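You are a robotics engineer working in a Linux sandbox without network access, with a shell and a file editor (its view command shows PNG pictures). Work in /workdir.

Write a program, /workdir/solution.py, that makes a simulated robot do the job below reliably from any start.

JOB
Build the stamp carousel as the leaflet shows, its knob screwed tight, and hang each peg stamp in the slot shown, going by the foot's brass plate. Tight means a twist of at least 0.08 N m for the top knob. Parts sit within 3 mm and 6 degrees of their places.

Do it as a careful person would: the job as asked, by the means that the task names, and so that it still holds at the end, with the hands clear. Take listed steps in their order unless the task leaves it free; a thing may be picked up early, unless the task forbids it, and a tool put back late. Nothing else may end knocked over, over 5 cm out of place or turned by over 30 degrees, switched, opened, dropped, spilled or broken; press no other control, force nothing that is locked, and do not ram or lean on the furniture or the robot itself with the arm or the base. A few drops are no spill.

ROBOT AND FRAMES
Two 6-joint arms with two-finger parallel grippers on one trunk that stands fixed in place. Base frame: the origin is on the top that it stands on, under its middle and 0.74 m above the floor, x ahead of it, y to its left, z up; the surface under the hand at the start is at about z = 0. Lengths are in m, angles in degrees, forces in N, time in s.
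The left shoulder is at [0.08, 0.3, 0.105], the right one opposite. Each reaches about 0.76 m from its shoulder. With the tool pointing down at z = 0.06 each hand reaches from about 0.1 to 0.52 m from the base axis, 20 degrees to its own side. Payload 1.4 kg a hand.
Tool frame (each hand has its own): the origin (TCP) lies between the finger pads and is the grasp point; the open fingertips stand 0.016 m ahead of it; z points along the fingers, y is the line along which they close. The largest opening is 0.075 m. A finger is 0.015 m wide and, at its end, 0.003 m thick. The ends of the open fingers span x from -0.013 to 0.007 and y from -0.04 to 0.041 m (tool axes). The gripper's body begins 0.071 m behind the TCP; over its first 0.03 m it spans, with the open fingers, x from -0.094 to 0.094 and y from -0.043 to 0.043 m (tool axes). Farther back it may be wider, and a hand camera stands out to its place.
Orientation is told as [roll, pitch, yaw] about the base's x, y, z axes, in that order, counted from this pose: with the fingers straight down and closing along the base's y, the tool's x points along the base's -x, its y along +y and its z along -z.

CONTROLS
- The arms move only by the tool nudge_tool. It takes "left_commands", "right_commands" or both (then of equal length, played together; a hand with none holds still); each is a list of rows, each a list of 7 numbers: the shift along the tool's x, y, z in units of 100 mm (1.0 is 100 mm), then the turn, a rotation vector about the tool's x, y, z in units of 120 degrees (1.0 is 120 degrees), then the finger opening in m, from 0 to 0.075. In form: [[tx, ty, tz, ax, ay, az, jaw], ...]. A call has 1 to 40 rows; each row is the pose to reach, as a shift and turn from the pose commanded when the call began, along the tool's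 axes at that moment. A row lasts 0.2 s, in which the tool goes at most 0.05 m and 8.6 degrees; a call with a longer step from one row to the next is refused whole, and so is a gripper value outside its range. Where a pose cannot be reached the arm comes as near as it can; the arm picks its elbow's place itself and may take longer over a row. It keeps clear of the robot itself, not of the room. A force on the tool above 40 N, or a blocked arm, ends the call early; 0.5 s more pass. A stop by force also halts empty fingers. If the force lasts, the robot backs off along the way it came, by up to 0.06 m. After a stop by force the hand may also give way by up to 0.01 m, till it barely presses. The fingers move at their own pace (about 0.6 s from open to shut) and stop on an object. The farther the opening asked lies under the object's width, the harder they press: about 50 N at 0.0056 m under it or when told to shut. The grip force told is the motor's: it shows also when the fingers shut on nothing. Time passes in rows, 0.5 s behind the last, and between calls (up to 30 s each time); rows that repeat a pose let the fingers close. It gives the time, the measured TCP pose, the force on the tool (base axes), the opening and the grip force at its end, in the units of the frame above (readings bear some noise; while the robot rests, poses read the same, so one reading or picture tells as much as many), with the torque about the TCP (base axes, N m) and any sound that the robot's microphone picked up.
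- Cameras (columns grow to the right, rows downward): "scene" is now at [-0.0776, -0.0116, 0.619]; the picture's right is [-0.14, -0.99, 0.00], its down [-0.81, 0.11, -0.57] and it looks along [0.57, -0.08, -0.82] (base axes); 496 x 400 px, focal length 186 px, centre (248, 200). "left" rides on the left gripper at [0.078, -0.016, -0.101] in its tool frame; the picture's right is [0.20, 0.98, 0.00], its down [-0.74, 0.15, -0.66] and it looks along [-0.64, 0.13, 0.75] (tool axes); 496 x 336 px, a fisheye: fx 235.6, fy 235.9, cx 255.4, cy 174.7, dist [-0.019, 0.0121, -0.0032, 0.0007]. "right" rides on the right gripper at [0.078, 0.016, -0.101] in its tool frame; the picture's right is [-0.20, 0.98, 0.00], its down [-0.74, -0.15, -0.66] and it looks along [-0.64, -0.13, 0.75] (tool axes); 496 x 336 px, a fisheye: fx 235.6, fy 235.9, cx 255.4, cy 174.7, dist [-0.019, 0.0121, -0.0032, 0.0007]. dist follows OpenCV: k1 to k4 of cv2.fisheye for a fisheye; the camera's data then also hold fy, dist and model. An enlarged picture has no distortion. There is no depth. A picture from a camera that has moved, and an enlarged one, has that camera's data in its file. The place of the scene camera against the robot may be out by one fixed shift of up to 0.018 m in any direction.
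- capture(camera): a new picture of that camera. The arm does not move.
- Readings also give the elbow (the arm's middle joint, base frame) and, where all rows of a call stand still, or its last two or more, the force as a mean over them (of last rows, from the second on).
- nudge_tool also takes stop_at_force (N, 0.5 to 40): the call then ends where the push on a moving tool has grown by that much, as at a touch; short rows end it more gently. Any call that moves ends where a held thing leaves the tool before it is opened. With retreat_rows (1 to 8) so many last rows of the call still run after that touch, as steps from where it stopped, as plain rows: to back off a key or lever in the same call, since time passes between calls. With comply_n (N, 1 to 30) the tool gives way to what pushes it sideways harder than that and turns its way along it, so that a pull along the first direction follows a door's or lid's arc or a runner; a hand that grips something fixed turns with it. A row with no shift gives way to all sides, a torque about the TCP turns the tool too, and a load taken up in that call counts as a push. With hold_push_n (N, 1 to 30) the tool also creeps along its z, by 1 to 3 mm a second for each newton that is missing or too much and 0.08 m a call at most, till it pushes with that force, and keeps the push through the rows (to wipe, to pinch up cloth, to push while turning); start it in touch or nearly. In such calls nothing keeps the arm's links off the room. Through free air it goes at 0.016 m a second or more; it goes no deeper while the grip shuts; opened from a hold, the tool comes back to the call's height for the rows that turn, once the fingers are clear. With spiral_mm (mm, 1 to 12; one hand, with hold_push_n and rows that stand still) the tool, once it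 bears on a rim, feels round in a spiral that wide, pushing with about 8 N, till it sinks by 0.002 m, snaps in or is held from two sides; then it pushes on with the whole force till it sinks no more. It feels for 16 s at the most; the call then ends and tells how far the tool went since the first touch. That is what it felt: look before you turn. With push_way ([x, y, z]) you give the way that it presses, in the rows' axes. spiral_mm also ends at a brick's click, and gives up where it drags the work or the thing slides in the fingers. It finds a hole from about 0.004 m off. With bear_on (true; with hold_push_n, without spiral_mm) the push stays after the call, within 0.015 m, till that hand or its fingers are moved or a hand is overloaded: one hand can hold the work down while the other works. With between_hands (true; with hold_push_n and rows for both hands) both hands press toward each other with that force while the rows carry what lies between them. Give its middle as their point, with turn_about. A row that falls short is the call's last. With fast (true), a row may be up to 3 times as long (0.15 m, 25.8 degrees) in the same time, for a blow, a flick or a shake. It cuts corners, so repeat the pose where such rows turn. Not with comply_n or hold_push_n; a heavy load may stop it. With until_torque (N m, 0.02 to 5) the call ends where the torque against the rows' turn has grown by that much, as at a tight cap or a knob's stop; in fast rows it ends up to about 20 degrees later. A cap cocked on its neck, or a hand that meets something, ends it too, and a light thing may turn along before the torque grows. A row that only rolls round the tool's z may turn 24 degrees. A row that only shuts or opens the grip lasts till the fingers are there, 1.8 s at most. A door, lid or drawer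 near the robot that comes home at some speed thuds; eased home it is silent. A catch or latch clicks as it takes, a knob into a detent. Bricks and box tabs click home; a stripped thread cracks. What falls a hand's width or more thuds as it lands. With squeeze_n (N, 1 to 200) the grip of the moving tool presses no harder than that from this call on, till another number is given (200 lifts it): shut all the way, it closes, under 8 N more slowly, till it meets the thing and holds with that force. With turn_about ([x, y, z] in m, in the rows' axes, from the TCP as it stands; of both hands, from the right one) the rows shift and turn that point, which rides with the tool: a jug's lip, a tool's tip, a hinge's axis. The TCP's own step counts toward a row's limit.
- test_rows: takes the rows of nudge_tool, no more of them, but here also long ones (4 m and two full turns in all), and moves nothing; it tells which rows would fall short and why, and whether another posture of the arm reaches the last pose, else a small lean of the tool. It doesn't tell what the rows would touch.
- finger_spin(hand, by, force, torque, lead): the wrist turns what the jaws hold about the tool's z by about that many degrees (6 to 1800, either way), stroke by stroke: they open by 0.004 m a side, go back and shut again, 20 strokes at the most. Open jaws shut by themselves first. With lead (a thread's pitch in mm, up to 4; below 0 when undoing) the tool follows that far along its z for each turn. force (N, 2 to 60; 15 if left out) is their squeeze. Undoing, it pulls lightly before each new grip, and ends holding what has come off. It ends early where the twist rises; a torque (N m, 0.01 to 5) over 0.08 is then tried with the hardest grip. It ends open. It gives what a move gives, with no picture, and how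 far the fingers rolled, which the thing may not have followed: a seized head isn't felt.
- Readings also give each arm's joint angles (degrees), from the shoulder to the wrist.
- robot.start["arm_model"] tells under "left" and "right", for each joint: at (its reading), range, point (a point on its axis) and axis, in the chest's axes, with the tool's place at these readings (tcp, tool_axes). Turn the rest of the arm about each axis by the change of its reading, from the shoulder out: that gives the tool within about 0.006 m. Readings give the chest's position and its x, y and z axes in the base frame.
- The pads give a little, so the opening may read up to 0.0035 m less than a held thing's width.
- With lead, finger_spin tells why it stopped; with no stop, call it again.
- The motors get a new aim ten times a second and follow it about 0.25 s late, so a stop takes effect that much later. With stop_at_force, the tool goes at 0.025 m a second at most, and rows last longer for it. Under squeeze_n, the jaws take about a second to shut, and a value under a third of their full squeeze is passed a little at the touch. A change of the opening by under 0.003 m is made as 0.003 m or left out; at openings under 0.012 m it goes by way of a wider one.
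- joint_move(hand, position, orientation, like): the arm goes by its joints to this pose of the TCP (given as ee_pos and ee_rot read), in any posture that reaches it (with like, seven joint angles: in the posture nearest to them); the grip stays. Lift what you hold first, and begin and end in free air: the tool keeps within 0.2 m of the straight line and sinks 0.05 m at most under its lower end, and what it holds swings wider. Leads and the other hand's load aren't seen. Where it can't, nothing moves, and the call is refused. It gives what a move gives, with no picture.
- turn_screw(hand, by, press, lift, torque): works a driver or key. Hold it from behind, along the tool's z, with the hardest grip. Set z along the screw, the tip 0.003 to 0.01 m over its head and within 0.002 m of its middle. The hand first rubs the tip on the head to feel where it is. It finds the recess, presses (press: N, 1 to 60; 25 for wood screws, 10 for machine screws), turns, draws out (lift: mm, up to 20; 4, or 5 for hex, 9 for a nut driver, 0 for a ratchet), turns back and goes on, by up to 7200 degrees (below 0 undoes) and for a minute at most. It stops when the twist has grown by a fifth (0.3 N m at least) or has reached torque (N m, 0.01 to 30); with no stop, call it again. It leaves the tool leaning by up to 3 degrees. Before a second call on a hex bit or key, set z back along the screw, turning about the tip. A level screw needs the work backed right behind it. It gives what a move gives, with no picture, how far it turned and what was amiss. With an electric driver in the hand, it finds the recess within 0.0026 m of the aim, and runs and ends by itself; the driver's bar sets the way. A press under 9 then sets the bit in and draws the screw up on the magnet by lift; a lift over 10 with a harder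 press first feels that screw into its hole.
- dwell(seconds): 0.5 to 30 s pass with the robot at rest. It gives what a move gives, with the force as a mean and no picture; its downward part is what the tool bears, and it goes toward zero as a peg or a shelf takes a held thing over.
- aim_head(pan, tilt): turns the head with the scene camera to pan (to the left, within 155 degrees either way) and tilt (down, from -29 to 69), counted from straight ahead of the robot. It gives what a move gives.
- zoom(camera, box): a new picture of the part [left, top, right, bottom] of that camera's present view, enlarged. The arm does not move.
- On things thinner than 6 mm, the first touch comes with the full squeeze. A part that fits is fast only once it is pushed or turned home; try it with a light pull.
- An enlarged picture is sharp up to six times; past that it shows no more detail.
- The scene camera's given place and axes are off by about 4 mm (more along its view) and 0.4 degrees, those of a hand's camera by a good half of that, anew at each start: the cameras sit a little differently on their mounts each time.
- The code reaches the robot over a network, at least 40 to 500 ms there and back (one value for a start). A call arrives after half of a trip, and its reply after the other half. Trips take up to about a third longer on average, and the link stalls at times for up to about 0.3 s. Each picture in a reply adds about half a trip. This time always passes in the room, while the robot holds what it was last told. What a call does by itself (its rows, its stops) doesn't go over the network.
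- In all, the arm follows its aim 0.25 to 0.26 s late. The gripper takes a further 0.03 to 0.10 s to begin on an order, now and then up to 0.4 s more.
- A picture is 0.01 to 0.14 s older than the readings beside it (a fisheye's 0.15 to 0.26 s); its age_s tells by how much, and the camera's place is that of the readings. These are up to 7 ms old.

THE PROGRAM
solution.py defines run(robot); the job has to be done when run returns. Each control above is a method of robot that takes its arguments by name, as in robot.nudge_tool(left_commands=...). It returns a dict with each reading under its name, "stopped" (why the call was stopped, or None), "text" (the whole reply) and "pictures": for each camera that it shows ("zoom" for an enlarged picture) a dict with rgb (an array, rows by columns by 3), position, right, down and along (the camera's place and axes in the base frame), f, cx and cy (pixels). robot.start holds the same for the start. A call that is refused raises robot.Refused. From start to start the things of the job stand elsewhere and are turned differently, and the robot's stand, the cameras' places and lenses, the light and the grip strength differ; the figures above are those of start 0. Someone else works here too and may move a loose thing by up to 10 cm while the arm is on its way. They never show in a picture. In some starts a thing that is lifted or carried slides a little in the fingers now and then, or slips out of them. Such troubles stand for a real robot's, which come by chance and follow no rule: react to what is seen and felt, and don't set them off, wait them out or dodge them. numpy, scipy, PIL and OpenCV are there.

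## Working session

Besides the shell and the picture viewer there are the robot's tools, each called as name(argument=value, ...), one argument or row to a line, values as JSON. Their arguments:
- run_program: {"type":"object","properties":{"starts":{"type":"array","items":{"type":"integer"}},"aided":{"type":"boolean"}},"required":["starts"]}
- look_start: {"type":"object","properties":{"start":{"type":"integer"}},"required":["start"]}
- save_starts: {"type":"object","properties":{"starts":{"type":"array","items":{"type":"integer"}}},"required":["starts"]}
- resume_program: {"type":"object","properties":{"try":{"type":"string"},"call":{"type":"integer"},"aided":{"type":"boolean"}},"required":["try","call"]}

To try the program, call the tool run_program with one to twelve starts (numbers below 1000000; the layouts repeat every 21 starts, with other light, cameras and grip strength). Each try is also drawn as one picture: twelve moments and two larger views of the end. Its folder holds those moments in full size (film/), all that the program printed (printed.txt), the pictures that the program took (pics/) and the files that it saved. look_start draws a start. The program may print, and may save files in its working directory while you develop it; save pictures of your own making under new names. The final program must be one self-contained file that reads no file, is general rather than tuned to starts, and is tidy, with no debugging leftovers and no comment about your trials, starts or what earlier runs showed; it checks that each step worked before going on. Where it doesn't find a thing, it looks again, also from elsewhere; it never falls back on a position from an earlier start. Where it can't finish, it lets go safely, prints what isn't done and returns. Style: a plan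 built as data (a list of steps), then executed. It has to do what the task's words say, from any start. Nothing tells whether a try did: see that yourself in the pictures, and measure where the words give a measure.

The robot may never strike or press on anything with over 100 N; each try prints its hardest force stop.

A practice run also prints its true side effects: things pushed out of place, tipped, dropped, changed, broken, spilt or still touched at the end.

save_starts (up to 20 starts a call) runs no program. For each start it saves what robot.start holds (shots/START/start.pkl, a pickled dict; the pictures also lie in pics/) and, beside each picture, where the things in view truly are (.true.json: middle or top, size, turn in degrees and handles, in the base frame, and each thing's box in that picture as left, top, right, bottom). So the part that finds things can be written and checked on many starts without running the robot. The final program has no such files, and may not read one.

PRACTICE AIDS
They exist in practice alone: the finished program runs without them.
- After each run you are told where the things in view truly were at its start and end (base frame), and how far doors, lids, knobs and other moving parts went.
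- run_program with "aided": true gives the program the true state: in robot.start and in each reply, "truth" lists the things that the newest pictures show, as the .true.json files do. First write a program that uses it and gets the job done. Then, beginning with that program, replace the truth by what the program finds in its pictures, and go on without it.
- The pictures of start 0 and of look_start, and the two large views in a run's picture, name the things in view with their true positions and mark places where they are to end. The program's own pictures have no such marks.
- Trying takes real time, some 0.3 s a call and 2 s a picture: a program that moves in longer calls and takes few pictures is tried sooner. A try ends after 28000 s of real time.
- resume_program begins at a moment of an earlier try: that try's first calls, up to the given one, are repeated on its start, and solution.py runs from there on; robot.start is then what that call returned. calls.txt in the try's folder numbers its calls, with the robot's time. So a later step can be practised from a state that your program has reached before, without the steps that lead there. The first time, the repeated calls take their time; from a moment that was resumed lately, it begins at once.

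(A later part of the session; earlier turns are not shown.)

```bash
cd /workdir && cat src/l_*.py src/m_*.py src/n_*.py
```

```text
# ---------------------------------------------------------------- looking

# Places from which the left hand's camera overlooks the table: x, y, z, yaw, tilt. The right hand's are mirrored.
LOOKOUTS = ((0.24, 0.22, 0.19, -45, 18), (0.39, 0.18, 0.19, -80, 29), (0.36, 0.09, 0.21, 10, 26), (0.23, 0.02, 0.19, -10, 22), (0.21, 0.12, 0.14, -85, 18))


class Looker(Mover):
    """Keeps track of where the parts are."""

    def __init__(self, world):
        super().__init__(world)
        self.steady = set()

    def review(self, sighting):
        """Learns from a picture and seeks the loose parts that have left their places. Returns those."""
        world = self.world
        seen = world.measure(sighting)
        built = [seen.get(part.name) for part in world.parts.values() if part.mounted or part is world.foot]
        seen['foot'] = any(built) or False not in built
        gone = {part: world.pose(part).p for part in world.parts.values() if part.loose and seen.get(part.name) is False and part not in self.steady}
        for part in gone:
            world.forget(part)
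        if gone:
            Finder(world, sighting).find(world.unknown())
        return [part for part, place in gone.items() if not part.known or norm(world.pose(part).p - place) > 4 * MM]

    def look(self, arm):
        """A look round before the hand goes in among the parts."""
        moved = self.review(self.world.capture(arm.name))
        if moved:
            raise Trouble(' and '.join(part.name for part in moved) + ' not found in its place')

    def peer(self, arm, part, point, width=0.085):
        """A close look at a point. Tells whether the part is where it is thought to be: True, False, or None for unclear."""
        return self.world.measure(self.world.zoom(arm.name, point, width)).get(part.name)

    def lookouts(self, arm):
        """Takes the hand from lookout to lookout, and gives its camera's picture at each."""
        for x, y, z, yaw, tilt in LOOKOUTS:
            pose = Pose([x, y * arm.side, z], tool_axes(yaw * arm.side * DEG, tilt * DEG))
            if Space(self.world).gaps(pose, hand_balls(arm, OPEN)).min() > 15 * MM and joint_margin(arm.joints_for(pose)) > DEG:
                self.travel(arm, pose, OPEN)
                yield self.world.capture(arm.name)

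    def seek(self, sighting):
        if self.world.unknown():
            Finder(self.world, sighting).find(self.world.unknown())

    def get_ready(self):
        """Finds the parts, and learns where the cameras and hands truly are."""
        world = self.world
        world.call('aim_head', pan=0, tilt=55)
        for arm in self.arms:
            self.glide(arm, Pose(arm.pose.p + 0.08 * UP, tool_axes(0, 30 * DEG)), parking(arm), pace=0.03)
        world.capture('scene')
        self.seek(world.panorama())
        for part in world.parts.values():
            if part.known:
                world.lay(part, world.pose(part), 2.5, 1.5)
        world.belief.reset('scene', SCENE_DOUBT, world.belief.x[world.belief.at['scene']])
        for arm in self.arms:
            for sighting in self.lookouts(arm):
                world.measure(sighting, ['rim 1', 'rim -1'])
                world.measure(sighting)
                self.seek(sighting)
            self.park(arm)
        self.survey()
        world.fence = fence_around([world.pose(part).p[:2] for part in world.parts.values() if part.known])

    def survey(self):
        """Looks over the table from the head, and from the hands as long as a part is missing."""
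        for arm in self.arms:
            self.park(arm)
        sighting = self.world.panorama()
        self.review(sighting)
        self.seek(sighting)
        for arm in self.arms:
            if self.world.unknown() and not self.load(arm):
                for sighting in self.lookouts(arm):
                    self.world.measure(sighting)
                    self.seek(sighting)
                    if not self.world.unknown():
                        break
                self.park(arm)

    def square_hole(self, arm, wheel):
        """Looks which way the wheel's square hole is turned; eight slots leave that open by 45 degrees."""
        world, top = self.world, DIM[wheel.name]['h'] * MM
        sighting = world.zoom(arm.name, world.pose(wheel)(top * UP), 0.05)
        world.measure(sighting)
        camera = world.camera(arm.name, sighting.view, world.belief.x)[0]
        ring = np.array([circle(radius * MM, top, 64) for radius in (4.7, 5.0, 5.3)])
        light = sample(sighting.image, sighting.view.project((camera.inverse() @ world.pose(wheel))(ring))).mean((0, 2))
        if light @ np.cos(4 * np.arange(64) * 2 * np.pi / 64) < 0:
            wheel.rest = wheel.rest @ Pose(R=rot_z(np.pi / 4))
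# ---------------------------------------------------------------- handling the parts

SQUEEZE = 25
SLOT_LIFT = 6.5 * MM


class Worker(Looker):
    """Takes and fits the parts."""

    def hover(self, part, grip, spin, height):
        """Brings the open hand over a part and looks at it."""
        for other in self.arms:
            if other is not grip.arm:
                self.park(other)
        self.travel(grip.arm, grip.tool(self.world.pose(part), spin).shifted(height * UP), grip.wide)
        self.look(grip.arm)

    def grasp(self, part, grip, spin):
        """Closes the fingers on a part where it rests."""
        world, arm, height = self.world, grip.arm, max(HOVER, FLIGHT_FLOOR - grip.height)

        def goal(up):
            return grip.tool(world.pose(part), spin).shifted(up * UP)

        self.hover(part, grip, spin, height)
        arm.way_back = [goal(height)]
        self.glide(arm, goal(height - 0.006), goal(0.016))
        if not self.peer(arm, part, world.pose(part)(grip.height * 0.7 * UP), 0.075):
            world.forget(part)
            raise Trouble(f'{part.name} is not under the hand')
        self.glide(arm, goal(0), pace=0.008)
        self.settle(arm, goal(0), 1.2 * MM)
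        self.set_jaw(arm, 0.0, squeeze_n=SQUEEZE)
        if abs(arm.opening - grip.width + 1 * MM) > 3 * MM:
            self.set_jaw(arm, grip.wide)
            world.forget(part)
            raise Trouble(f'{part.name} is not in the fingers')
        rest = arm.pose.inverse() @ world.pose(part)
        rest.p[1] -= rest(grip.height * UP)[1]
        world.put(part, arm, rest, [1.2 * MM, 0.5 * MM, 1.2 * MM, 1 * DEG, 2 * DEG, 1 * DEG])

    def take(self, part, pick):
        """Takes a part off the table."""
        arm = pick.arm
        self.grasp(part, pick.grip, pick.spin)
        lifts = [0.003 * UP, pick.way_out + 0.003 * UP] * int(pick.way_out.any()) + [pick.way_out + HOVER * UP]
        self.glide(arm, *[arm.pose.shifted(lift) for lift in lifts])

    def check_hold(self, arm, part, point):
        """Measures how the part sits in the fingers, and with it what lies round the point."""
        world = self.world
        for loosening in (1, 5):
            world.belief.loosen(part.name, loosening * vec(0.8 * MM, 0.1 * MM, 0.8 * MM, 0.3 * DEG, 2 * DEG, 0.3 * DEG))
            if part.keyed or loosening > 1:
                world.measure(world.capture(arm.name))
            if self.peer(arm, part, point):
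                return
        raise Trouble(f'{part.name} is not seen in the fingers')

    def goal(self, part, parent, place, turn):
        """The tool's pose that brings the held part to a place on the parent."""
        return self.world.pose(parent) @ place @ Pose(R=rot_z(turn)) @ self.world.local(part).inverse()

    def let_go(self, part, grip, seat, rest, sigma, rise=HOVER):
        """Opens the fingers, leaving the part at `rest` on its seat, and lifts the hand."""
        arm = grip.arm
        self.set_jaw(arm, grip.ajar)
        self.world.put(part, seat.parent, rest, sigma)
        arm.way_back = [arm.pose.shifted(rise * UP)]
        self.back_out(arm)

    def put_down(self, part, seat, grip, turn):
        """Stands a part on the table."""
        world, arm = self.world, grip.arm

        def goal(up):
            return self.goal(part, None, seat.home.shifted(up * UP), turn)

        self.travel(arm, goal(FLIGHT_FLOOR))
        self.look(arm)
        self.check_hold(arm, part, world.pose(part)(grip.height * 0.5 * UP))
        arm.way_back = [goal(FLIGHT_FLOOR)]
        self.glide(arm, goal(0.01))
        self.glide(arm, goal(-0.0015), pace=0.004)
        rest = Pose(world.pose(part).p * [1, 1, 0], rot_z(azimuth(world.pose(part).R[:, 0])))
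        self.let_go(part, grip, seat, rest, table_doubt(part, rest, 2 * MM, 2 * DEG), max(HOVER, FLIGHT_FLOOR - grip.height))
        self.look(arm)

    def thread(self, part, seat, grip, turn):
        """Slides a collar, sleeve or wheel down the spindle."""
        world, arm, foot = self.world, grip.arm, self.world.foot

        def goal(height):
            return self.goal(part, foot, Pose(height * UP), turn)

        def check(height):
            self.check_hold(arm, part, world.pose(foot)((height + 0.004) * UP))

        self.travel(arm, goal(SPINDLE_TOP + 0.016))
        self.look(arm)
        check(SPINDLE_TOP)
        self.glide(arm, goal(SPINDLE_TOP + 0.005))
        stages = np.maximum(SPINDLE_TOP + vec(5, -7, -22) * MM, seat.lowest(grip))
        for start, end in zip(stages, stages[1:]):
            for _ in range(4):
                world.belief.loosen('foot', table_doubt(foot, Pose(), 0.2 * MM, 0.2 * DEG))
                check(start)
                arm.way_back = [goal(SPINDLE_TOP + 0.016)]
                self.settle(arm, goal(start), vec(0.6, 0.6, 2) * MM)
                if self.glide(arm, goal(end), pace=0.004) < 3 * MM:
                    break
                self.glide(arm, goal(start))
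            else:
                raise Trouble(f'{part.name} does not go onto the spindle')
        if self.glide(arm, goal(seat.lowest(grip)), pace=0.008) > 4 * MM and seat.lowest(grip) < end - 4 * MM:
            raise Trouble(f'{part.name} sticks on the spindle')
        world.belief.loosen('foot', table_doubt(foot, Pose(), 0.7 * MM, 0.5 * DEG))
        sigma = [0.5 * MM, 0.5 * MM, 1 * MM, 0.5 * DEG, 0.5 * DEG, 3 * DEG * part.keyed]
        self.let_go(part, grip, seat, seat.home, sigma, max(0.02, SPINDLE_TOP + 0.03 - arm.pose.p[2]))
        world.measure(world.capture(arm.name))
        if self.peer(arm, part, world.pose(part)(part.shape[0].centre)) is False or abs(world.local(part).p[2] - seat.height) > 3 * MM:
            raise Trouble(f'{part.name} is not seen on its seat')

    def hang(self, part, seat, grip, turn):
        """Slides a stamp into its slot and lets it down on its head."""
        world, arm = self.world, grip.arm

        def goal(out, up=SLOT_LIFT):
            return self.goal(part, seat.parent, seat.at(out, up), turn)

        mouth = seat.rim + 3 * MM
        self.travel(arm, goal(seat.entry, HOVER))
        self.look(arm)
        self.check_slot(arm, part, seat)
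        arm.way_back = [goal(seat.entry, HOVER)]
        self.glide(arm, goal(seat.entry, HOVER - 0.006), goal(seat.entry), goal(mouth))
        for _ in range(4):
            arm.way_back = [goal(seat.entry), goal(seat.entry, HOVER)]
            self.check_slot(arm, part, seat)
            self.settle(arm, goal(mouth), vec(2, 0.55, 2.5) * MM, seat.axes)
            if self.glide(arm, goal(seat.rim - 8 * MM), pace=0.004) < 3 * MM:
                return self.lodge(part, seat, grip, turn)
            self.glide(arm, goal(mouth))
        raise Trouble(f'{part.name} does not go into its slot')

    def check_slot(self, arm, part, seat):
        self.world.belief.loosen(seat.parent.name, [0.1 * MM, 0.1 * MM, 0, 0.2 * DEG, 0.2 * DEG, 0.3 * DEG])
        self.check_hold(arm, part, self.world.pose(part)(0.025 * UP))

    def lodge(self, part, seat, grip, turn):
        """Takes a stamp from within its slot to the slot's end, and leaves it hanging there."""
        world, arm = self.world, grip.arm

        def goal(up):
            return self.goal(part, seat.parent, seat.at(-0.2 * MM, up), turn)

        self.glide(arm, goal(4.5 * MM), pace=0.004)
        self.check_slot(arm, part, seat)
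        self.settle(arm, goal(3 * MM), vec(0.8, 0.9, 2.5) * MM, seat.axes)
        self.glide(arm, goal(0.3 * MM), pace=0.003)
        world.belief.loosen('foot', table_doubt(world.foot, Pose(), 0.3 * MM, 0.3 * DEG))
        world.belief.loosen(seat.parent.name, [0.2 * MM, 0.2 * MM, 0, 0.8 * DEG, 0.8 * DEG, 1 * DEG])
        self.let_go(part, grip, seat, seat.home, [1.2 * MM, 1.2 * MM, 0.3 * MM, 1.5 * DEG, 1.5 * DEG, 0])
        if not self.peer(arm, part, world.pose(part)(0.035 * UP)):
            raise Trouble(f'{part.name} is not seen in its slot')
# ---------------------------------------------------------------- the plan

class Job:
    """Any one of these parts is to go to a seat, by one of the worker's skills."""

    def __init__(self, name, choices, skill, seat, *place):
        self.name, self.choices, self.skill, self.seat_kind, self.place = name, choices, skill, seat, place
        self.part = None

    def seat(self, world, part):
        return self.seat_kind(world, part, *self.place)

    @property
    def done(self):
        return self.part is not None and self.part.mounted


def make_plan():
    """The leaflet's steps in their order. The jobs within one step may go in any order."""
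    collars, sleeves = ('collar1', 'collar2'), ('sleeve1', 'sleeve2')
    return [
        [Job('the lower collar', collars, Worker.thread, SpindleSeat, 12 * MM)],
        [Job('the lower sleeve', sleeves, Worker.thread, SpindleSeat, 20 * MM)],
        [Job('the large wheel', ['lwheel'], Worker.thread, SpindleSeat, 56 * MM)],
        [Job(f'the large {colour} stamp', [colour], Worker.hang, SlotSeat, 'lwheel', slot) for slot, colour in enumerate(LARGE)],
        [Job('the upper sleeve', sleeves, Worker.thread, SpindleSeat, 74 * MM)],
        [Job('the small wheel', ['swheel'], Worker.thread, SpindleSeat, 110 * MM)],
        [Job(f'the small {colour} stamp', [colour], Worker.hang, SlotSeat, 'swheel', slot) for slot, colour in enumerate(SMALL)],
        [Job('the upper collar', collars, Worker.thread, SpindleSeat, 128 * MM)],
    ]


class Builder(Worker):
    """Carries out the plan."""
    ATTEMPTS = 6

    def part_for(self, job):
        """The job's part: the one in a hand, else the one on the table that is nearest to the foot."""
        parts = [part for part in map(self.world.parts.get, job.choices) if part.known and not part.mounted]
        if not parts or not self.world.foot.known:
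            raise Trouble('a part is not found')
        return min(parts, key=lambda part: (not part.held, self.from_foot(part)))

    def from_foot(self, part):
        return norm(self.world.pose(part).p - self.world.pose(self.world.foot).p)

    def next_job(self, jobs):
        """The job whose part is nearest to the foot, of those whose seat is free."""
        def rank(job):
            try:
                part = self.part_for(job)
            except Trouble:
                return 2, 0
            return bool(job.seat(self.world, part).blockers()), self.from_foot(part)
        return min(jobs, key=rank)

    def grip_on(self, part):
        return Grip(part.parent, part, self.world.local(part).inverse())

    def set_aside(self, part):
        """Moves a part, or puts a held one down, to a roomy place."""
        for seat in spare_seats(self.world, part):
            if not part.held:
                pick = choose_pick(self.world, part, seat, self.arms)
                if not pick:
                    continue
                self.take(part, pick)
            turn = choose_turn(seat, self.grip_on(part))
            if turn is not None:
                return self.put_down(part, seat, self.grip_on(part), turn)
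        raise Trouble(f'there is no way to set {part.name} aside')

    def fetch(self, job, part):
        """Makes room for the job's part and takes it."""
        world = self.world
        while job.seat(world, part).blockers():
            self.set_aside(job.seat(world, part).blockers()[0])
        pick = choose_pick(world, part, job.seat(world, part), self.arms)
        if pick and part.name == 'lwheel':
            self.hover(part, pick.grip, pick.spin, 2 * HOVER)
            self.square_hole(pick.arm, part)
            pick = choose_pick(world, part, job.seat(world, part), self.arms)
        if not pick:
            self.set_aside(part)
            raise Trouble(f'{part.name} was hard to reach')
        self.take(part, pick)

    def attempt(self, job):
        part = self.part_for(job)
        for stray in filter(None, map(self.load, self.arms)):
            if stray is not part:
                self.set_aside(stray)
        if not part.held:
            self.fetch(job, part)
        seat, grip = job.seat(self.world, part), self.grip_on(part)
        turn = None if seat.blockers() else choose_turn(seat, grip)
        if turn is None:
            self.set_aside(part)
            raise Trouble(f'{part.name} needs another grip')
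        job.part = part
        job.skill(self, part, seat, grip, turn)

    def recover(self):
        for arm in self.arms:
            self.back_out(arm)
        if self.world.unknown():
            self.survey()

    def do(self, job):
        """Works at a job till it is done or the attempts are used up."""
        self.steady = set()
        for attempt in range(self.ATTEMPTS):
            try:
                if attempt:
                    self.recover()
                if job.done:
                    return
                return self.attempt(job)
            except Trouble as trouble:
                print(f'{job.name}: {trouble}')

    def build(self, plan):
        for step in plan:
            waiting = [job for job in step if not job.done]
            while waiting:
                job = self.next_job(waiting)
                waiting.remove(job)
                self.do(job)
            if not all(job.done for job in step):
                return
```

```bash
cd /workdir && cat dev.py exp9.py exp10.py exp11.py exp12.py build.py ed.py lg.sh
```

```text
# ======== dev helpers
import pickle, time, os, traceback
class Logged:
    def __init__(s, robot):
        s.robot=robot; s.start=robot.start; s.Refused=robot.Refused; s.log=[]; s.n=0
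    def __getattr__(s, name):
        f=getattr(s.robot,name)
        def g(**kw):
            t=time.time(); s.n+=1
            r=f(**kw)
            k={a:b for a,b in r.items() if a not in('pictures',)}
            k['pictures']={c:{a:b for a,b in p.items() if a!='rgb'} for c,p in r.get('pictures',{}).items()}
            s.log.append((name,kw,k,time.time()-t))
            return r
        return g
    def save(s): pickle.dump(s.log,open('log.pkl','wb'))
OFFLINE=os.path.basename(os.getcwd())=='workdir'; SNAP=True
_LOG=open('/dev/null' if OFFLINE else 'dev.txt','w')
def note(*a): print(*a,file=_LOG,flush=True)
np.set_printoptions(precision=1,suppress=True,linewidth=200)
_U=np.repeat([1e3,57.3],3)
def _overlay(w,s):
    view=s.view; im=(255*(view.rgb[:,:,::-1]/255.)**0.7).astype('u1'); x=w.belief.x
    for o in outlines(view,w.camera(s.camera,view,x)[0],{k:b[:2] for k,b in w.bodies(s.camera,x).items()}):
        if o.piece.material=='robot' or o.piece.kind=='rim': continue
        for p in o.uv[o.free]: cv2.circle(im,tuple(np.round(p*8).astype(int)),5,(0,255,0),-1,cv2.LINE_AA,3)
    return im
_measure=World.measure
def _m(w,s,*a,**k):
    if k.get('aligned') or OFFLINE: return _measure(w,s,*a,**k)
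    os.makedirs('m',exist_ok=True); n=w.robot.n
    if SNAP: st=state_of(w); st['P']=st['P']; st['camera']=s.camera; st['names']=a[0] if a else None; pickle.dump(st,open(f'm/{n:04d}.pkl','wb'))
    before=w.frames(w.belief.x); v=_measure(w,s,*a,**k); after=w.frames(w.belief.x)
    cv2.imwrite(f'm/{n:04d}.jpg',_overlay(w,s))
    t=f'{n} see {s.camera} {"zoom" if s.view.dist is None else "full"} n={sum(x.found for x in w.tallies.values()):.0f} low='+','.join(f'{k}:{x.share:.2f}/{x.count:.0f}'+'!'*(v.get(k)==False) for k,x in w.tallies.items() if x.share<0.65 and x.count>6)
    for a in w.arms.values():
        if a.name==s.camera: t+=f' dtool={before[a][0].twist_to(after[a][0])*_U}'
    for p in w.parts.values():
        if p.known and isinstance(p.parent,Arm):
            L=w.local(p); F=w.pose(w.foot).inverse()@w.pose(p); sp=w.tallies.get(p.name,Tally()); sp=sp.share,sp.count
            t+=f' held {p.name} {sp[0]:.2f}/{sp[1]:.0f} off={w.belief.x[w.belief.at[p.name]]*_U} onfoot={F.p*1e3} lean={F.axis[:2]*57.3}'+(f' yaw={azimuth(F.R[:,0])/DEG:.1f}' if p.keyed else '')+f' sd={w.doubt_between(p,w.foot)*1e3:.1f}'
    note(t); return v
World.measure=_m
_play=Mover.play
def _r(m,arm,aims,**k):
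    def log(stopped):
        r=[e for e in m.world.robot.log[-2:] if e[0]=='nudge_tool'][-1][2]
        note(f"{m.world.robot.n} move {arm.name} {len(aims)} t={r['clock']} at={arm.pose.p*1e3} miss={arm.reading.twist_to(aims[-1])*_U} w={arm.opening*1e3:.1f} F={r[arm.name+'_wrist_force']} T={r[arm.name+'_torque']}",r['stopped'] or '',r.get('sound') or r.get('sounds') or [l for l in r['text'].split('\n') if 'sound' in l or 'hear' in l] or '')
    try: r=_play(m,arm,aims,**k)
    except Trouble: log(None); raise
    log(r); return r
Mover.play=_r
_print=print
def print(*a,**k):
    if 'file' not in k and not OFFLINE: note('PRINT',*a)
    _print(*a,**k)
_take=Worker.take
def _t(k,part,pick):
    note('=====',part.name,pick.arm.name,'tilt %.0f spin %.0f cost %.1f'%(pick.grip.tilt/DEG,pick.spin/DEG,pick.cost),'at',k.world.pose(part).p*1e3,'out',pick.way_out*1e3); return _take(k,part,pick)
Worker.take=_t
_find=Finder.find
def _f(f,parts):
    parts=list(parts); _find(f,parts); note('find',f.sighting.camera,' '.join(f"{p.name}:{f.scores[p.name][-1]:.2f}" for p in parts))
Finder.find=_f
_do=Builder.do
def _d(k,job):
    t=time.time(); c=time.process_time(); n=k.world.robot.n; _do(k,job); w=k.world
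    if job.done:
        L=w.local(job.part); home=job.seat(w,job.part).home; d=home.inverse()@L
        W=w.parts['swheel' if w.parts['swheel'].mounted else 'lwheel']
        note('DONE',job.name,'off',d.p*1e3,rotvec(d.R)/DEG,'wheel',rotvec(w.local(W).R)/DEG if W.mounted else '','calls',w.robot.n-n,'real %.0f cpu %.0f'%(time.time()-t,time.process_time()-c))
    else: note('FAILED',job.name)
    checkpoint(k,job.name)
Builder.do=_d
PLAN=make_plan()
def _pp(p): return p.p,p.R
def state_of(w,worker=None):
    return dict(x=w.belief.x.copy(),P=w.belief.P.astype('f8' if worker else 'f4'),white=w.white,fence=w.fence,n=w.robot.n,
        views={k:dict(v.__dict__,rgb=None,stated=(v.stated.p,v.stated.R)) for k,v in w.full_view.items()},
        parts={k:(p.parent.name if p.parent else None,(p.rest.p,p.rest.R) if p.rest is not None else None) for k,p in w.parts.items()},
        extra={k:{a:b for a,b in p.__dict__.items() if isinstance(b,(bool,int,float,str))} for k,p in w.parts.items()},
        readings={k:(a.reading.p,a.reading.R,a.joints,a.opening) for k,a in w.arms.items()},
        commands={k:(_pp(a.command),a.droop.copy(),[_pp(p) for p in a.way_back]) for k,a in w.arms.items()},
        jobs={j.name:j.part.name for s in PLAN for j in s if j.part},
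        arms={k:(a.lag,a.base_angle,a.mount.p,a.mount.R,a.jaw) for k,a in w.arms.items()})
def set_state(w,st,wk=None):
    w.belief.x,w.belief.P,w.white,w.fence=st['x'].copy(),st['P'].astype(float),st['white'],st['fence']
    for k,d in st['views'].items(): v=View.__new__(View); v.__dict__=dict(d,stated=Pose(*d['stated'])); w.full_view[k]=v
    for k,(par,rest) in st['parts'].items():
        p=w.parts[k]; p.parent=w.arms.get(par) or w.parts.get(par); p.rest=rest and Pose(*rest); p.__dict__.update(st.get('extra',{}).get(k,{}))
    for k,(lag,b,p,R,j) in st['arms'].items():
        a=w.arms[k]; a.lag,a.base_angle,a.mount,a.jaw=lag,b,Pose(p,R),j
        if 'readings' in st: r=st['readings'][k]; a.reading,a.joints,a.opening=Pose(r[0],r[1]),r[2],r[3]
        a.mishaps=[]
        if 'commands' in st: c=st['commands'][k]; a.command,a.droop,a.way_back=Pose(*c[0]),c[1].copy(),[Pose(*p) for p in c[2]]
    for s in PLAN:
        for j in s: j.part=w.parts.get(st.get('jobs',{}).get(j.name))
def checkpoint(worker,label):
    w=worker.world; w.call('dwell',seconds=0.5)
    pickle.dump(state_of(w,worker),open(f'ck{w.robot.n}.pkl','wb')); note('CHECKPOINT',w.robot.n,label); w.robot.save()
def restore(robot,run,n):
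    st=pickle.load(open(f'/workdir/runs/{run}/ck{n}.pkl','rb')); first=robot.start
    robot.start=pickle.load(open(f'/workdir/runs/{run}/start.pkl','rb')); pickle.dump(robot.start,open('start.pkl','wb'))
    open('first.txt','w').write(str(n)); w=World(robot); robot.n=n; wk=Builder(w); set_state(w,st,wk)
    return wk
def begin(robot):
    pickle.dump(dict(robot.start),open('start.pkl','wb')); return Builder(World(robot))
START=int(os.getcwd().split('start')[-1]) if 'start' in os.path.basename(os.getcwd()) else -1
def tb(): return 'CRASH '+'\n'.join(l[:150] for l in traceback.format_exc().split('\n') if not set(l.strip())<=set('~^'))
def run(robot):
    robot=Logged(robot)
    try:
        k=begin(robot); k.get_ready(); checkpoint(k,'ready')
        k.build([s for s in PLAN if len(s)==1] if START==1 else PLAN)
        for a in k.arms: k.park(a)
    except Exception: note(tb())
    finally: robot.save()
class KnobSeat(SpindleSeat):
    tilts=(22,26)
    def lowest(self,grip): return self.height
    def cost(self,grip,spin):
        balls=hand_balls(grip.arm,grip.ajar)
        return unease(grip.arm,[(self.space,grip.tool(self.foot.shifted(h*UP),spin+a*DEG),balls) for h,a in ((SPINDLE_TOP+0.016,0),(self.height,0),(self.height,-50),(self.height,-100))])
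def run(robot):
    robot=Logged(robot)
    try:
        k=restore(robot,'015_start0',470); w=k.world; part=w.parts['knob']; foot=w.foot
        seat=KnobSeat(w,part,0.136)
        pick=choose_pick(w,part,seat,k.arms); k.take(part,pick); arm=pick.arm
        grip=k.grip_on(part); turn=choose_turn(seat,grip); note('turn',turn/DEG)
        def goal(h,a=0): return k.goal(part,foot,Pose(h*UP),turn+a*DEG)
        def check(h): k.check_hold(arm,part,w.pose(foot)((h+0.004)*UP))
        k.travel(arm,goal(SPINDLE_TOP+0.016)); k.look(arm); check(SPINDLE_TOP)
        k.glide(arm,goal(SPINDLE_TOP+0.005)); check(SPINDLE_TOP)
        k.settle(arm,goal(SPINDLE_TOP+0.004),vec(0.6,0.6,2)*MM); check(SPINDLE_TOP)
        checkpoint(k,'over stud')
        note('lag',k.glide(arm,goal(SPINDLE_TOP-0.004),pace=0.002)); check(SPINDLE_TOP)
        note('lag',k.glide(arm,goal(SPINDLE_TOP-0.009),pace=0.002)); check(SPINDLE_TOP)
        aims=k.aims_along(arm,[[goal(SPINDLE_TOP-0.009,-a) for a in range(5,101,5)]],0.01)
        note('stop',k.play(arm,aims,until_torque=0.15)); note(robot.log[-1][2]['text']); check(SPINDLE_TOP)
        note('pull lag',k.glide(arm,goal(SPINDLE_TOP+0.004,-100),pace=0.002)); check(SPINDLE_TOP)
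        checkpoint(k,'pulled')
    except Exception: note(tb())
    finally: robot.save()
def run(robot):
    robot=Logged(robot)
    try:
        k=restore(robot,'017_start0',493); w=k.world; part=w.parts['knob']; foot=w.foot; arm=w.arms['left']
        grip=grip_from_above(arm,part,26*DEG); first=250*DEG
        k.glide(arm,arm.pose.shifted(-0.001*UP))
        k.set_jaw(arm,grip.wide); w.put(part,foot,Pose(0.1425*UP),[0.2*MM,0.2*MM,1*MM,0,0,0])
        here=w.pose(part).inverse()@arm.pose; spin=azimuth(here.R[:,1])-azimuth(grip.on_part.R[:,1]); note('spin',spin/DEG)
        def goal(a): return grip.tool(w.pose(part),spin+a*DEG)
        for i in range(40):
            k.follow(arm,[[goal(a) for a in range(0,111,5)]])
            if i%3==0:
                w.belief.loosen('knob',[0,0,1*MM,0,0,0]); w.belief.loosen('foot',table_doubt(foot,Pose(),0.5*MM,0.5*DEG))
                k.peer(arm,part,w.pose(part).p); note('height',w.local(part).p*1e3,'foot',w.pose(foot).p*1e3,azimuth(w.pose(foot).R[:,0])/DEG)
            k.set_jaw(arm,0.0,squeeze_n=25)
            aims=k.aims_along(arm,[[goal(a) for a in range(105,-1,-5)]],0.01)
            stop=k.play(arm,aims,until_torque=0.15)
            if stop:
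                note(robot.log[-1][2]['text'][:400]); r=w.call('dwell',seconds=1); note(r['left_torque'])
                k.peer(arm,part,w.pose(part).p); note('height',w.local(part).p*1e3,'foot',w.pose(foot).p*1e3,azimuth(w.pose(foot).R[:,0])/DEG)
                break
            k.set_jaw(arm,grip.wide)
        checkpoint(k,'stopped')
    except Exception: note(tb())
    finally: robot.save()
def run(robot):
    robot=Logged(robot)
    try:
        k=restore(robot,'018_start0',580); w=k.world; part=w.parts['knob']; foot=w.foot; arm=w.arms['left']
        c=w.pose(part).p; p0=arm.pose
        def goal(a): return Pose(c)@Pose(R=rot_z(-a*DEG))@Pose(-c)@p0
        for a in (0,1,2,3,4,5,6,8,10,12):
            k.play(arm,k.aims_along(arm,[[goal(a)]],0.01)+[]); r=w.call('dwell',seconds=1)
            w.belief.loosen('foot',table_doubt(foot,Pose(),0.5*MM,1*DEG)); k.peer(arm,part,w.pose(part).p,0.12)
            note('A',a,'hand',-rotvec(arm.pose.R@p0.R.T)[2]/DEG,'T',r['left_torque'],'F',r['left_wrist_force'],'foot',azimuth(w.pose(foot).R[:,0])/DEG,r.get('sound'))
    except Exception: note(tb())
    finally: robot.save()
import sys,glob
src=[open(f).read().strip('\n') for f in sorted(glob.glob('/workdir/src/*.py'))]
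extra=[open(f).read() for f in sys.argv[1:]]
open('/workdir/solution.py','w').write('\n\n\n'.join(src+extra)+'\n')
def sub(f,a,b,cnt=1):
    f=f if '/' in f or f.endswith('.py') else __import__('glob').glob(f'/workdir/src/{f}_*.py')[0]
    s=open(f).read(); assert s.count(a)>=1,(f,a); open(f,'w').write(s.replace(a,b,cnt))
#!/bin/bash
# lg.sh run from to
awk -v a=$2 -v b=$3 '/^[0-9]+ /{n=$1} n>=a && n<=b' runs/$1/dev.txt | sed 's/ T=\[[^]]*\]//; s/  */ /g; s/\[ /[/g' | cut -c1-${4:-210}
```

```bash
cd /workdir && sed -n 1,60p runs/019_start0/dev.txt | cut -c1-200 | grep -v ' see ' ; grep -n 'lag\|stop\|turn' runs/017_start0/dev.txt | cut -c1-200; grep -n 'height' runs/018_start0/dev.txt | cut -c1-200; ./lg.sh 018_start0 570 582 260
```

```text
581 move left 3 t=1024.7 at=[331.   36.9 164.8] miss=[-0.1  0.1  0.  -0.  -0.  -0. ] w=24.2 F=[1.3, -0.1, 1.6] T=[0.01, 0.08, 0.02]  
A 0 hand -0.0058464558201413675 T [0.03, 0.09, 0.01] F [0.6, -0.5, 1.0] foot -179.09922522682152 None
584 move left 3 t=1028.7 at=[331.5  37.3 164.7] miss=[-0.5 -0.3  0.1  0.   0.  -1. ] w=24.2 F=[-0.2, 0.6, -2.0] T=[0.02, 0.03, 0.08]  
A 1 hand 0.10571278918176762 T [-0.02, 0.02, 0.07] F [0.2, 0.4, -0.6] foot -179.1762001172778 None
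587 move left 3 t=1032.7 at=[331.9  37.3 164.4] miss=[-0.8 -0.2  0.5 -0.1 -0.1 -1.3] w=24.2 F=[-1.2, 0.8, -1.7] T=[-0.04, -0.07, 0.13]  
A 2 hand 0.6803119698340812 T [-0.04, -0.05, 0.08] F [-0.7, 0.2, -1.2] foot -179.2324380820033 None
590 move left 3 t=1036.6 at=[331.8  37.4 164.5] miss=[-0.6 -0.3  0.4 -0.1 -0.1 -1.7] w=24.2 F=[0.5, 0.5, 1.1] T=[0.06, 0.2, 0.12]  
A 3 hand 1.2543935068413037 T [0.05, 0.15, 0.13] F [1.2, -0.9, 1.6] foot -179.72256267015186 None
593 move left 3 t=1040.5 at=[331.8  37.4 164.4] miss=[-0.6 -0.4  0.4 -0.1 -0.1 -2. ] w=24.2 F=[0.7, -0.7, 1.8] T=[0.05, 0.17, 0.18]  
A 4 hand 1.980550512163127 T [0.11, 0.13, 0.22] F [0.2, -1.2, 2.0] foot 179.76438546766806 None
596 move left 3 t=1044.5 at=[332.2  37.6 164.6] miss=[-0.9 -0.6  0.3 -0.3 -0.1 -1.8] w=24.2 F=[1.5, -1.0, 2.4] T=[0.11, 0.29, 0.18]  
A 5 hand 3.173379545308347 T [0.02, 0.15, 0.12] F [1.4, -0.2, 2.4] foot 178.76544264348573 None
599 move left 3 t=1048.5 at=[332.   37.9 164.4] miss=[-0.5 -0.9  0.5 -0.2 -0.2 -2.5] w=24.6 F=[1.7, -0.1, 1.5] T=[0.08, 0.13, 0.31]  
A 6 hand 3.7929178580823 T [0.05, 0.15, 0.24] F [0.7, -1.0, 1.9] foot 178.58871182536893 None
602 move left 3 t=1052.4 at=[333.   38.2 164.5] miss=[-1.3 -1.1  0.4 -0.3 -0.3 -2.1] w=24.6 F=[-0.9, 0.6, -1.1] T=[-0.07, -0.1, 0.28]  
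A 8 hand 6.008361386732754 T [-0.04, 0.0, 0.25] F [-0.7, 0.9, -0.8] foot 176.87873146613435 None
605 move left 3 t=1056.5 at=[333.   38.3 164.6] miss=[-1.1 -1.3  0.2 -0.1 -0.2 -2.6] w=24.6 F=[0.3, -0.5, -0.7] T=[0.08, 0.23, 0.27]  
A 10 hand 7.6577807242574405 T [0.08, 0.2, 0.22] F [1.3, -0.6, 0.1] foot 175.67202255679177 None
608 move left 3 t=1060.5 at=[333.5  38.5 164.3] miss=[-1.5 -1.5  0.5 -0.1 -0.2 -2.5] w=24.6 F=[-0.8, 1.2, -1.1] T=[-0.1, -0.13, 0.28]  
A 12 hand 9.71358596559534 T [-0.09, -0.01, 0.22] F [-1.3, 0.7, -1.1] foot 174.14445253554354 None
9:turn 250.00000000000003
18:lag 0.003231614834646097
21:lag 0.005426243095988396
24:stop None
44:left joints allow a turn about the tool's z of: [60.0, -180.0]
50:pull lag 0.005125177607477615
6:height [  0.2  -0.1 142.7] foot [332.1  31.2   0. ] -178.07662364866886
20:height [  0.2  -0.1 141.9] foot [332.1  31.4   0. ] -178.2467361446851
34:height [  0.3  -0.1 141. ] foot [332.   31.5   0. ] -178.14444566533837
48:height [  0.4  -0.1 140.1] foot [331.9  31.6   0. ] -178.29772297487227
62:height [  0.4  -0.1 139.2] foot [331.8  31.5   0. ] -178.20445124614787
76:height [  0.4  -0.2 138.3] foot [331.8  31.5   0. ] -178.1745407989224
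90:height [  0.4  -0.2 137.4] foot [331.8  31.5   0. ] -178.1921138681798
107:height [  0.3  -0.3 137.1] foot [331.8  31.4   0. ] -178.60039548354675
570 move left 17 t=1000.5 at=[326.4 31. 164.1] miss=[-0.1 -0.5 0.6 0. -0.2 -0.2] w=41.0 F=[1.2, 0.2, -0.2] 
571 move left 3 t=1002.4 at=[326.5 30.7 164.3] miss=[-0.2 0. 0.2 0.1 0. -0.1] w=25.0 F=[1.0, 0.3, -0.7] 
572 move left 17 t=1006.5 at=[332.7 37.3 164.1] miss=[-0.7 -0.5 0.8 -0.5 0.2 -0.5] w=25.0 F=[-0.3, 0.0, -3.8] 
573 move left 3 t=1008.0 at=[332.6 37.2 164.3] miss=[-0.6 -0.4 0.5 -0.3 0.2 -0.2] w=41.0 F=[-0.4, -0.6, 0.7] 
574 move left 17 t=1012.2 at=[326.6 30.5 165.2] miss=[-0.3 -0. -0.5 -0. 0.2 -0.1] w=41.0 F=[-0.7, 1.5, -0.6] 
575 see left zoom n=227 low=swheel:0.64/75,collar2:0.33/53! dtool=[-0. -0. -0.5 0.1 0.1 0. ]
height [0.4 -0.2 137.4] foot [331.8 31.5 0. ] -178.1921138681798
576 move left 3 t=1015.5 at=[326.6 31. 164.5] miss=[-0.2 -0.5 -0. -0. 0.1 -0. ] w=24.2 F=[0.3, -0.2, -0.4] 
577 move left 17 t=1019.4 at=[330.9 37.1 164.5] miss=[1.3 -0.6 -0.1 -0.6 -1. -16.6] w=24.2 F=[0.8, -0.5, 2.2] stopped in row 14 (left hand): the torque grew by the amount asked; the commanded pose is now the measured one 
clock: 1019.4
left_ee_pos: [0.3234, 0.0327, 0.1697]
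left_ee_rot: [-1.3, -28.7, -81.3]
left_wrist_force: [0.8, -0.5, 2.2]
left_torque: [0.08, 0.16, -0.11]
left_grip_width: 0.0242
left_finger_force: 24.9
left_joint angles: [40.9, 10.6, 0.0, 83.8, 63.7, 70.8, -37.0]
left_elbow: [0.112, 0.255, 0.3648]
right_ee_pos: [0.2148, -0.3559, 0.2459]
right_ee_rot: [3.6, -33.1, -14.8]
right_wrist_force: [1.3, 0.
[0.05, 0.12, 0.02]
579 see left zoom n=146 low=swheel:0.62/68,brown:0.64/44,white:0.57/43,collar2:0.25/48!,knob:0.64/27 dtool=[-0.1 0. 0.3 0. 0. 0.3]
height [0.3 -0.3 137.1] foot [331.8 31.4 0. ] -178.60039548354675
CHECKPOINT 580 stopped
```

```bash
cd /workdir && cat t24.py t19.py lib.py | head -150
```

```text
exec(open('lib.py').read())
exec(open('exp10.py').read())
for run,n in (('015_start1',211),('015_start0',470)):
    R=Replay(run); w=World(R); st=pickle.load(open(f'runs/{run}/ck{n}.pkl','rb')); set_state(w,st)
    part=w.parts['knob']; seat=KnobSeat(w,part,0.136); space=Space(w,[part]); pose=w.pose(part)
    print(run,pose.p,way_out(w,part,space))
    f=lambda c:'.' if c==np.inf else str(min(9,int(c/4)))
    for arm in w.arms.values():
        for tilt in (6,14,22,26,34):
            grip=grip_from_above(arm,part,tilt*DEG); spread=hand_balls(arm,grip.wide)
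            print(arm.name[0],'%2d'%tilt,''.join(f(unease(arm,[(space,grip.tool(pose,s).shifted(up*UP),spread) for up in (0,0.012,0.025,HOVER)])) for s in SPINS),''.join(f(seat.cost(grip,s)) for s in SPINS))
exec(open('lib.py').read())
class Fake:
    def __init__(s,st): s.start=pickle.load(open(f'shots/{st}/start.pkl','rb'))
for st in map(int,sys.argv[1:]):
    w=World(Fake(st)); T=truth(st); k=Builder(w)
    for n,p in T.items(): w.put(w.parts[n],None,p if w.parts[n].keyed else Pose(p.p),np.zeros(6))
    w.fence=fence_around([p.p[:2] for p in T.values()]+[(0.3,-0.33)]); out=[]; t0=time.time()
    for step in make_plan():
        waiting=[j for j in step if j.choices[0] in T]
        while waiting:
            job=k.next_job(waiting); waiting.remove(job); part=k.part_for(job); seat=job.seat(w,part)
            for b in set(seat.blockers()):
                s=next(spare_seats(w,b)); p=choose_pick(w,b,s,k.arms); out.append(f'[{b.name}->{s.home.p[:2]} {p and round(p.cost)}]'); w.put(b,None,s.home,np.zeros(6))
            seat=job.seat(w,part); p=choose_pick(w,part,seat,k.arms)
            out.append(f'{part.name}:NONE' if not p else f'{part.name[:4]}:{p.arm.name[0]}{p.grip.tilt/DEG:.0f},c{p.cost:.0f}'+'out'*int(p.way_out.any()))
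            w.put(part,seat.parent,seat.home,np.zeros(6))
    print(st,'%.0fs'%(time.time()-t0),' '.join(out),flush=True)
import os; os.environ['OMP_NUM_THREADS']='1'; os.environ['OPENBLAS_NUM_THREADS']='1'
import pickle,json,glob,sys,time
for f in sorted(glob.glob('/workdir/src/*.py')): exec(compile(open(f).read(),f,'exec'))
from mont import mont
exec(compile(open('/workdir/dev.py').read(),'dev.py','exec'))
np.set_printoptions(precision=2,suppress=True,linewidth=200)
U=np.repeat([1e3,57.3],3)
def truth(start):
    out={}
    for t in json.load(open(f'/workdir/shots/{start}/pics/000_scene.true.json'))['things']:
        n=t['name']; w=n.split()
        k='foot' if 'foot' in n else w[1] if 'collar' in n or 'sleeve' in n or 'stamp' in n else n[0]+'wheel'
        if k in('collar','sleeve'): k+='2' if k+'1' in out else '1'
        out[k]=Pose([t['centre'][0],t['centre'][1],0],rot_z((t['yaw']-90)*DEG))
    return out
class Replay:
    class Refused(Exception): pass
    def __init__(s,run):
        s.dir=f'/workdir/runs/{run}'; s.log=pickle.load(open(s.dir+'/log.pkl','rb')); s.n=0
        files=iter(sorted((f for f in glob.glob(s.dir+'/pics/*.png') if not os.path.basename(f).startswith('000_')),key=lambda f:int(os.path.basename(f).split('_')[0])))
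        s.first=int(open(s.dir+'/dev.txt').read().split()[0])-1 if 0 else 0
        s.files={(n+1,c):next(files,None) for n,e in enumerate(s.log) for c in e[2]['pictures']}
        f=s.dir+'/start.pkl'
        s.start=pickle.load(open(f if os.path.exists(f) else f'/workdir/shots/{run.split("start")[1]}/start.pkl','rb'))
    def reply(s,n):
        name,kw,r,_=s.log[n-1]; r=dict(r)
        r['pictures']={c:dict(p,rgb=cv2.imread(s.files[n,c])[:,:,::-1]) for c,p in r['pictures'].items()}
        return r
    def __getattr__(s,name):
        def g(**kw):
            s.n+=1; assert s.log[s.n-1][0]==name,(s.n,name,s.log[s.n-1][0]); return s.reply(s.n)
        return g
def overlay(w,s,scale=1,gamma=0.7,label=False):
    view=s.view; im=(255*(view.rgb[:,:,::-1]/255.)**gamma).astype('u1'); im=cv2.resize(im,None,fx=scale,fy=scale,interpolation=cv2.INTER_CUBIC)
    x=w.belief.x; seen=set()
    for o in outlines(view,w.camera(s.camera,view,x)[0],{k:b[:2] for k,b in w.bodies(s.camera,x).items()}):
        if o.piece.material=='robot' or o.piece.kind=='rim': continue
        for p in o.uv[o.free]: cv2.circle(im,tuple(np.round(((p+.5)*scale-.5)*8).astype(int)),6,(0,255,0),-1,cv2.LINE_AA,3)
        if label and o.name not in seen: cv2.putText(im,o.name,tuple((o.uv.max(0)*scale).astype(int)),0,0.5,(0,255,255),1); seen.add(o.name)
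    return im

def snapshot(run,n,_c={}):
    """World and sighting as they were just before the measure at call n."""
    if run not in _c: _c[run]=Replay(run)
    R=_c[run]; st=pickle.load(open(f'{R.dir}/m/{n:04d}.pkl','rb')); w=World(R); set_state(w,st)
    first=int(open(R.dir+'/first.txt').read()) if os.path.exists(R.dir+'/first.txt') else 0
    pic=list(R.reply(n-first)['pictures'].values())[0]
    return w,w.sighting(st['camera'],View(pic)),st['names']
def snaps(run): return sorted(int(os.path.basename(f)[:-4]) for f in glob.glob(f'/workdir/runs/{run}/m/*.pkl'))
def verdicts(w,s,names,scale=1,gamma=0.6):
    view=s.view; im=(255*(view.rgb[:,:,::-1]/255.)**gamma).astype('u1'); im=cv2.resize(im,None,fx=scale,fy=scale,interpolation=cv2.INTER_CUBIC)
    x=w.belief.x; cam,cs=w.camera(s.camera,view,x); B=w.bodies(s.camera,x); seen=outlines(view,cam,{k:b[:2] for k,b in B.items()})
    for name in names:
        ps=[o for o in seen if o.name==name and o.free.any()]
        if not ps: continue
        t=Trace(view,name,ps,cam,cs,*B[name][1:]); t.search(s.image,4); t.evidence(0*x,0)
        for p,f,a in zip(t.uv,t.support>0.15,t.alien): cv2.circle(im,tuple(np.round(((p+.5)*scale-.5)*8).astype(int)),9,(0,255,0) if f else (0,0,255) if a else (0,255,255),-1,cv2.LINE_AA,3)
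    return im
```

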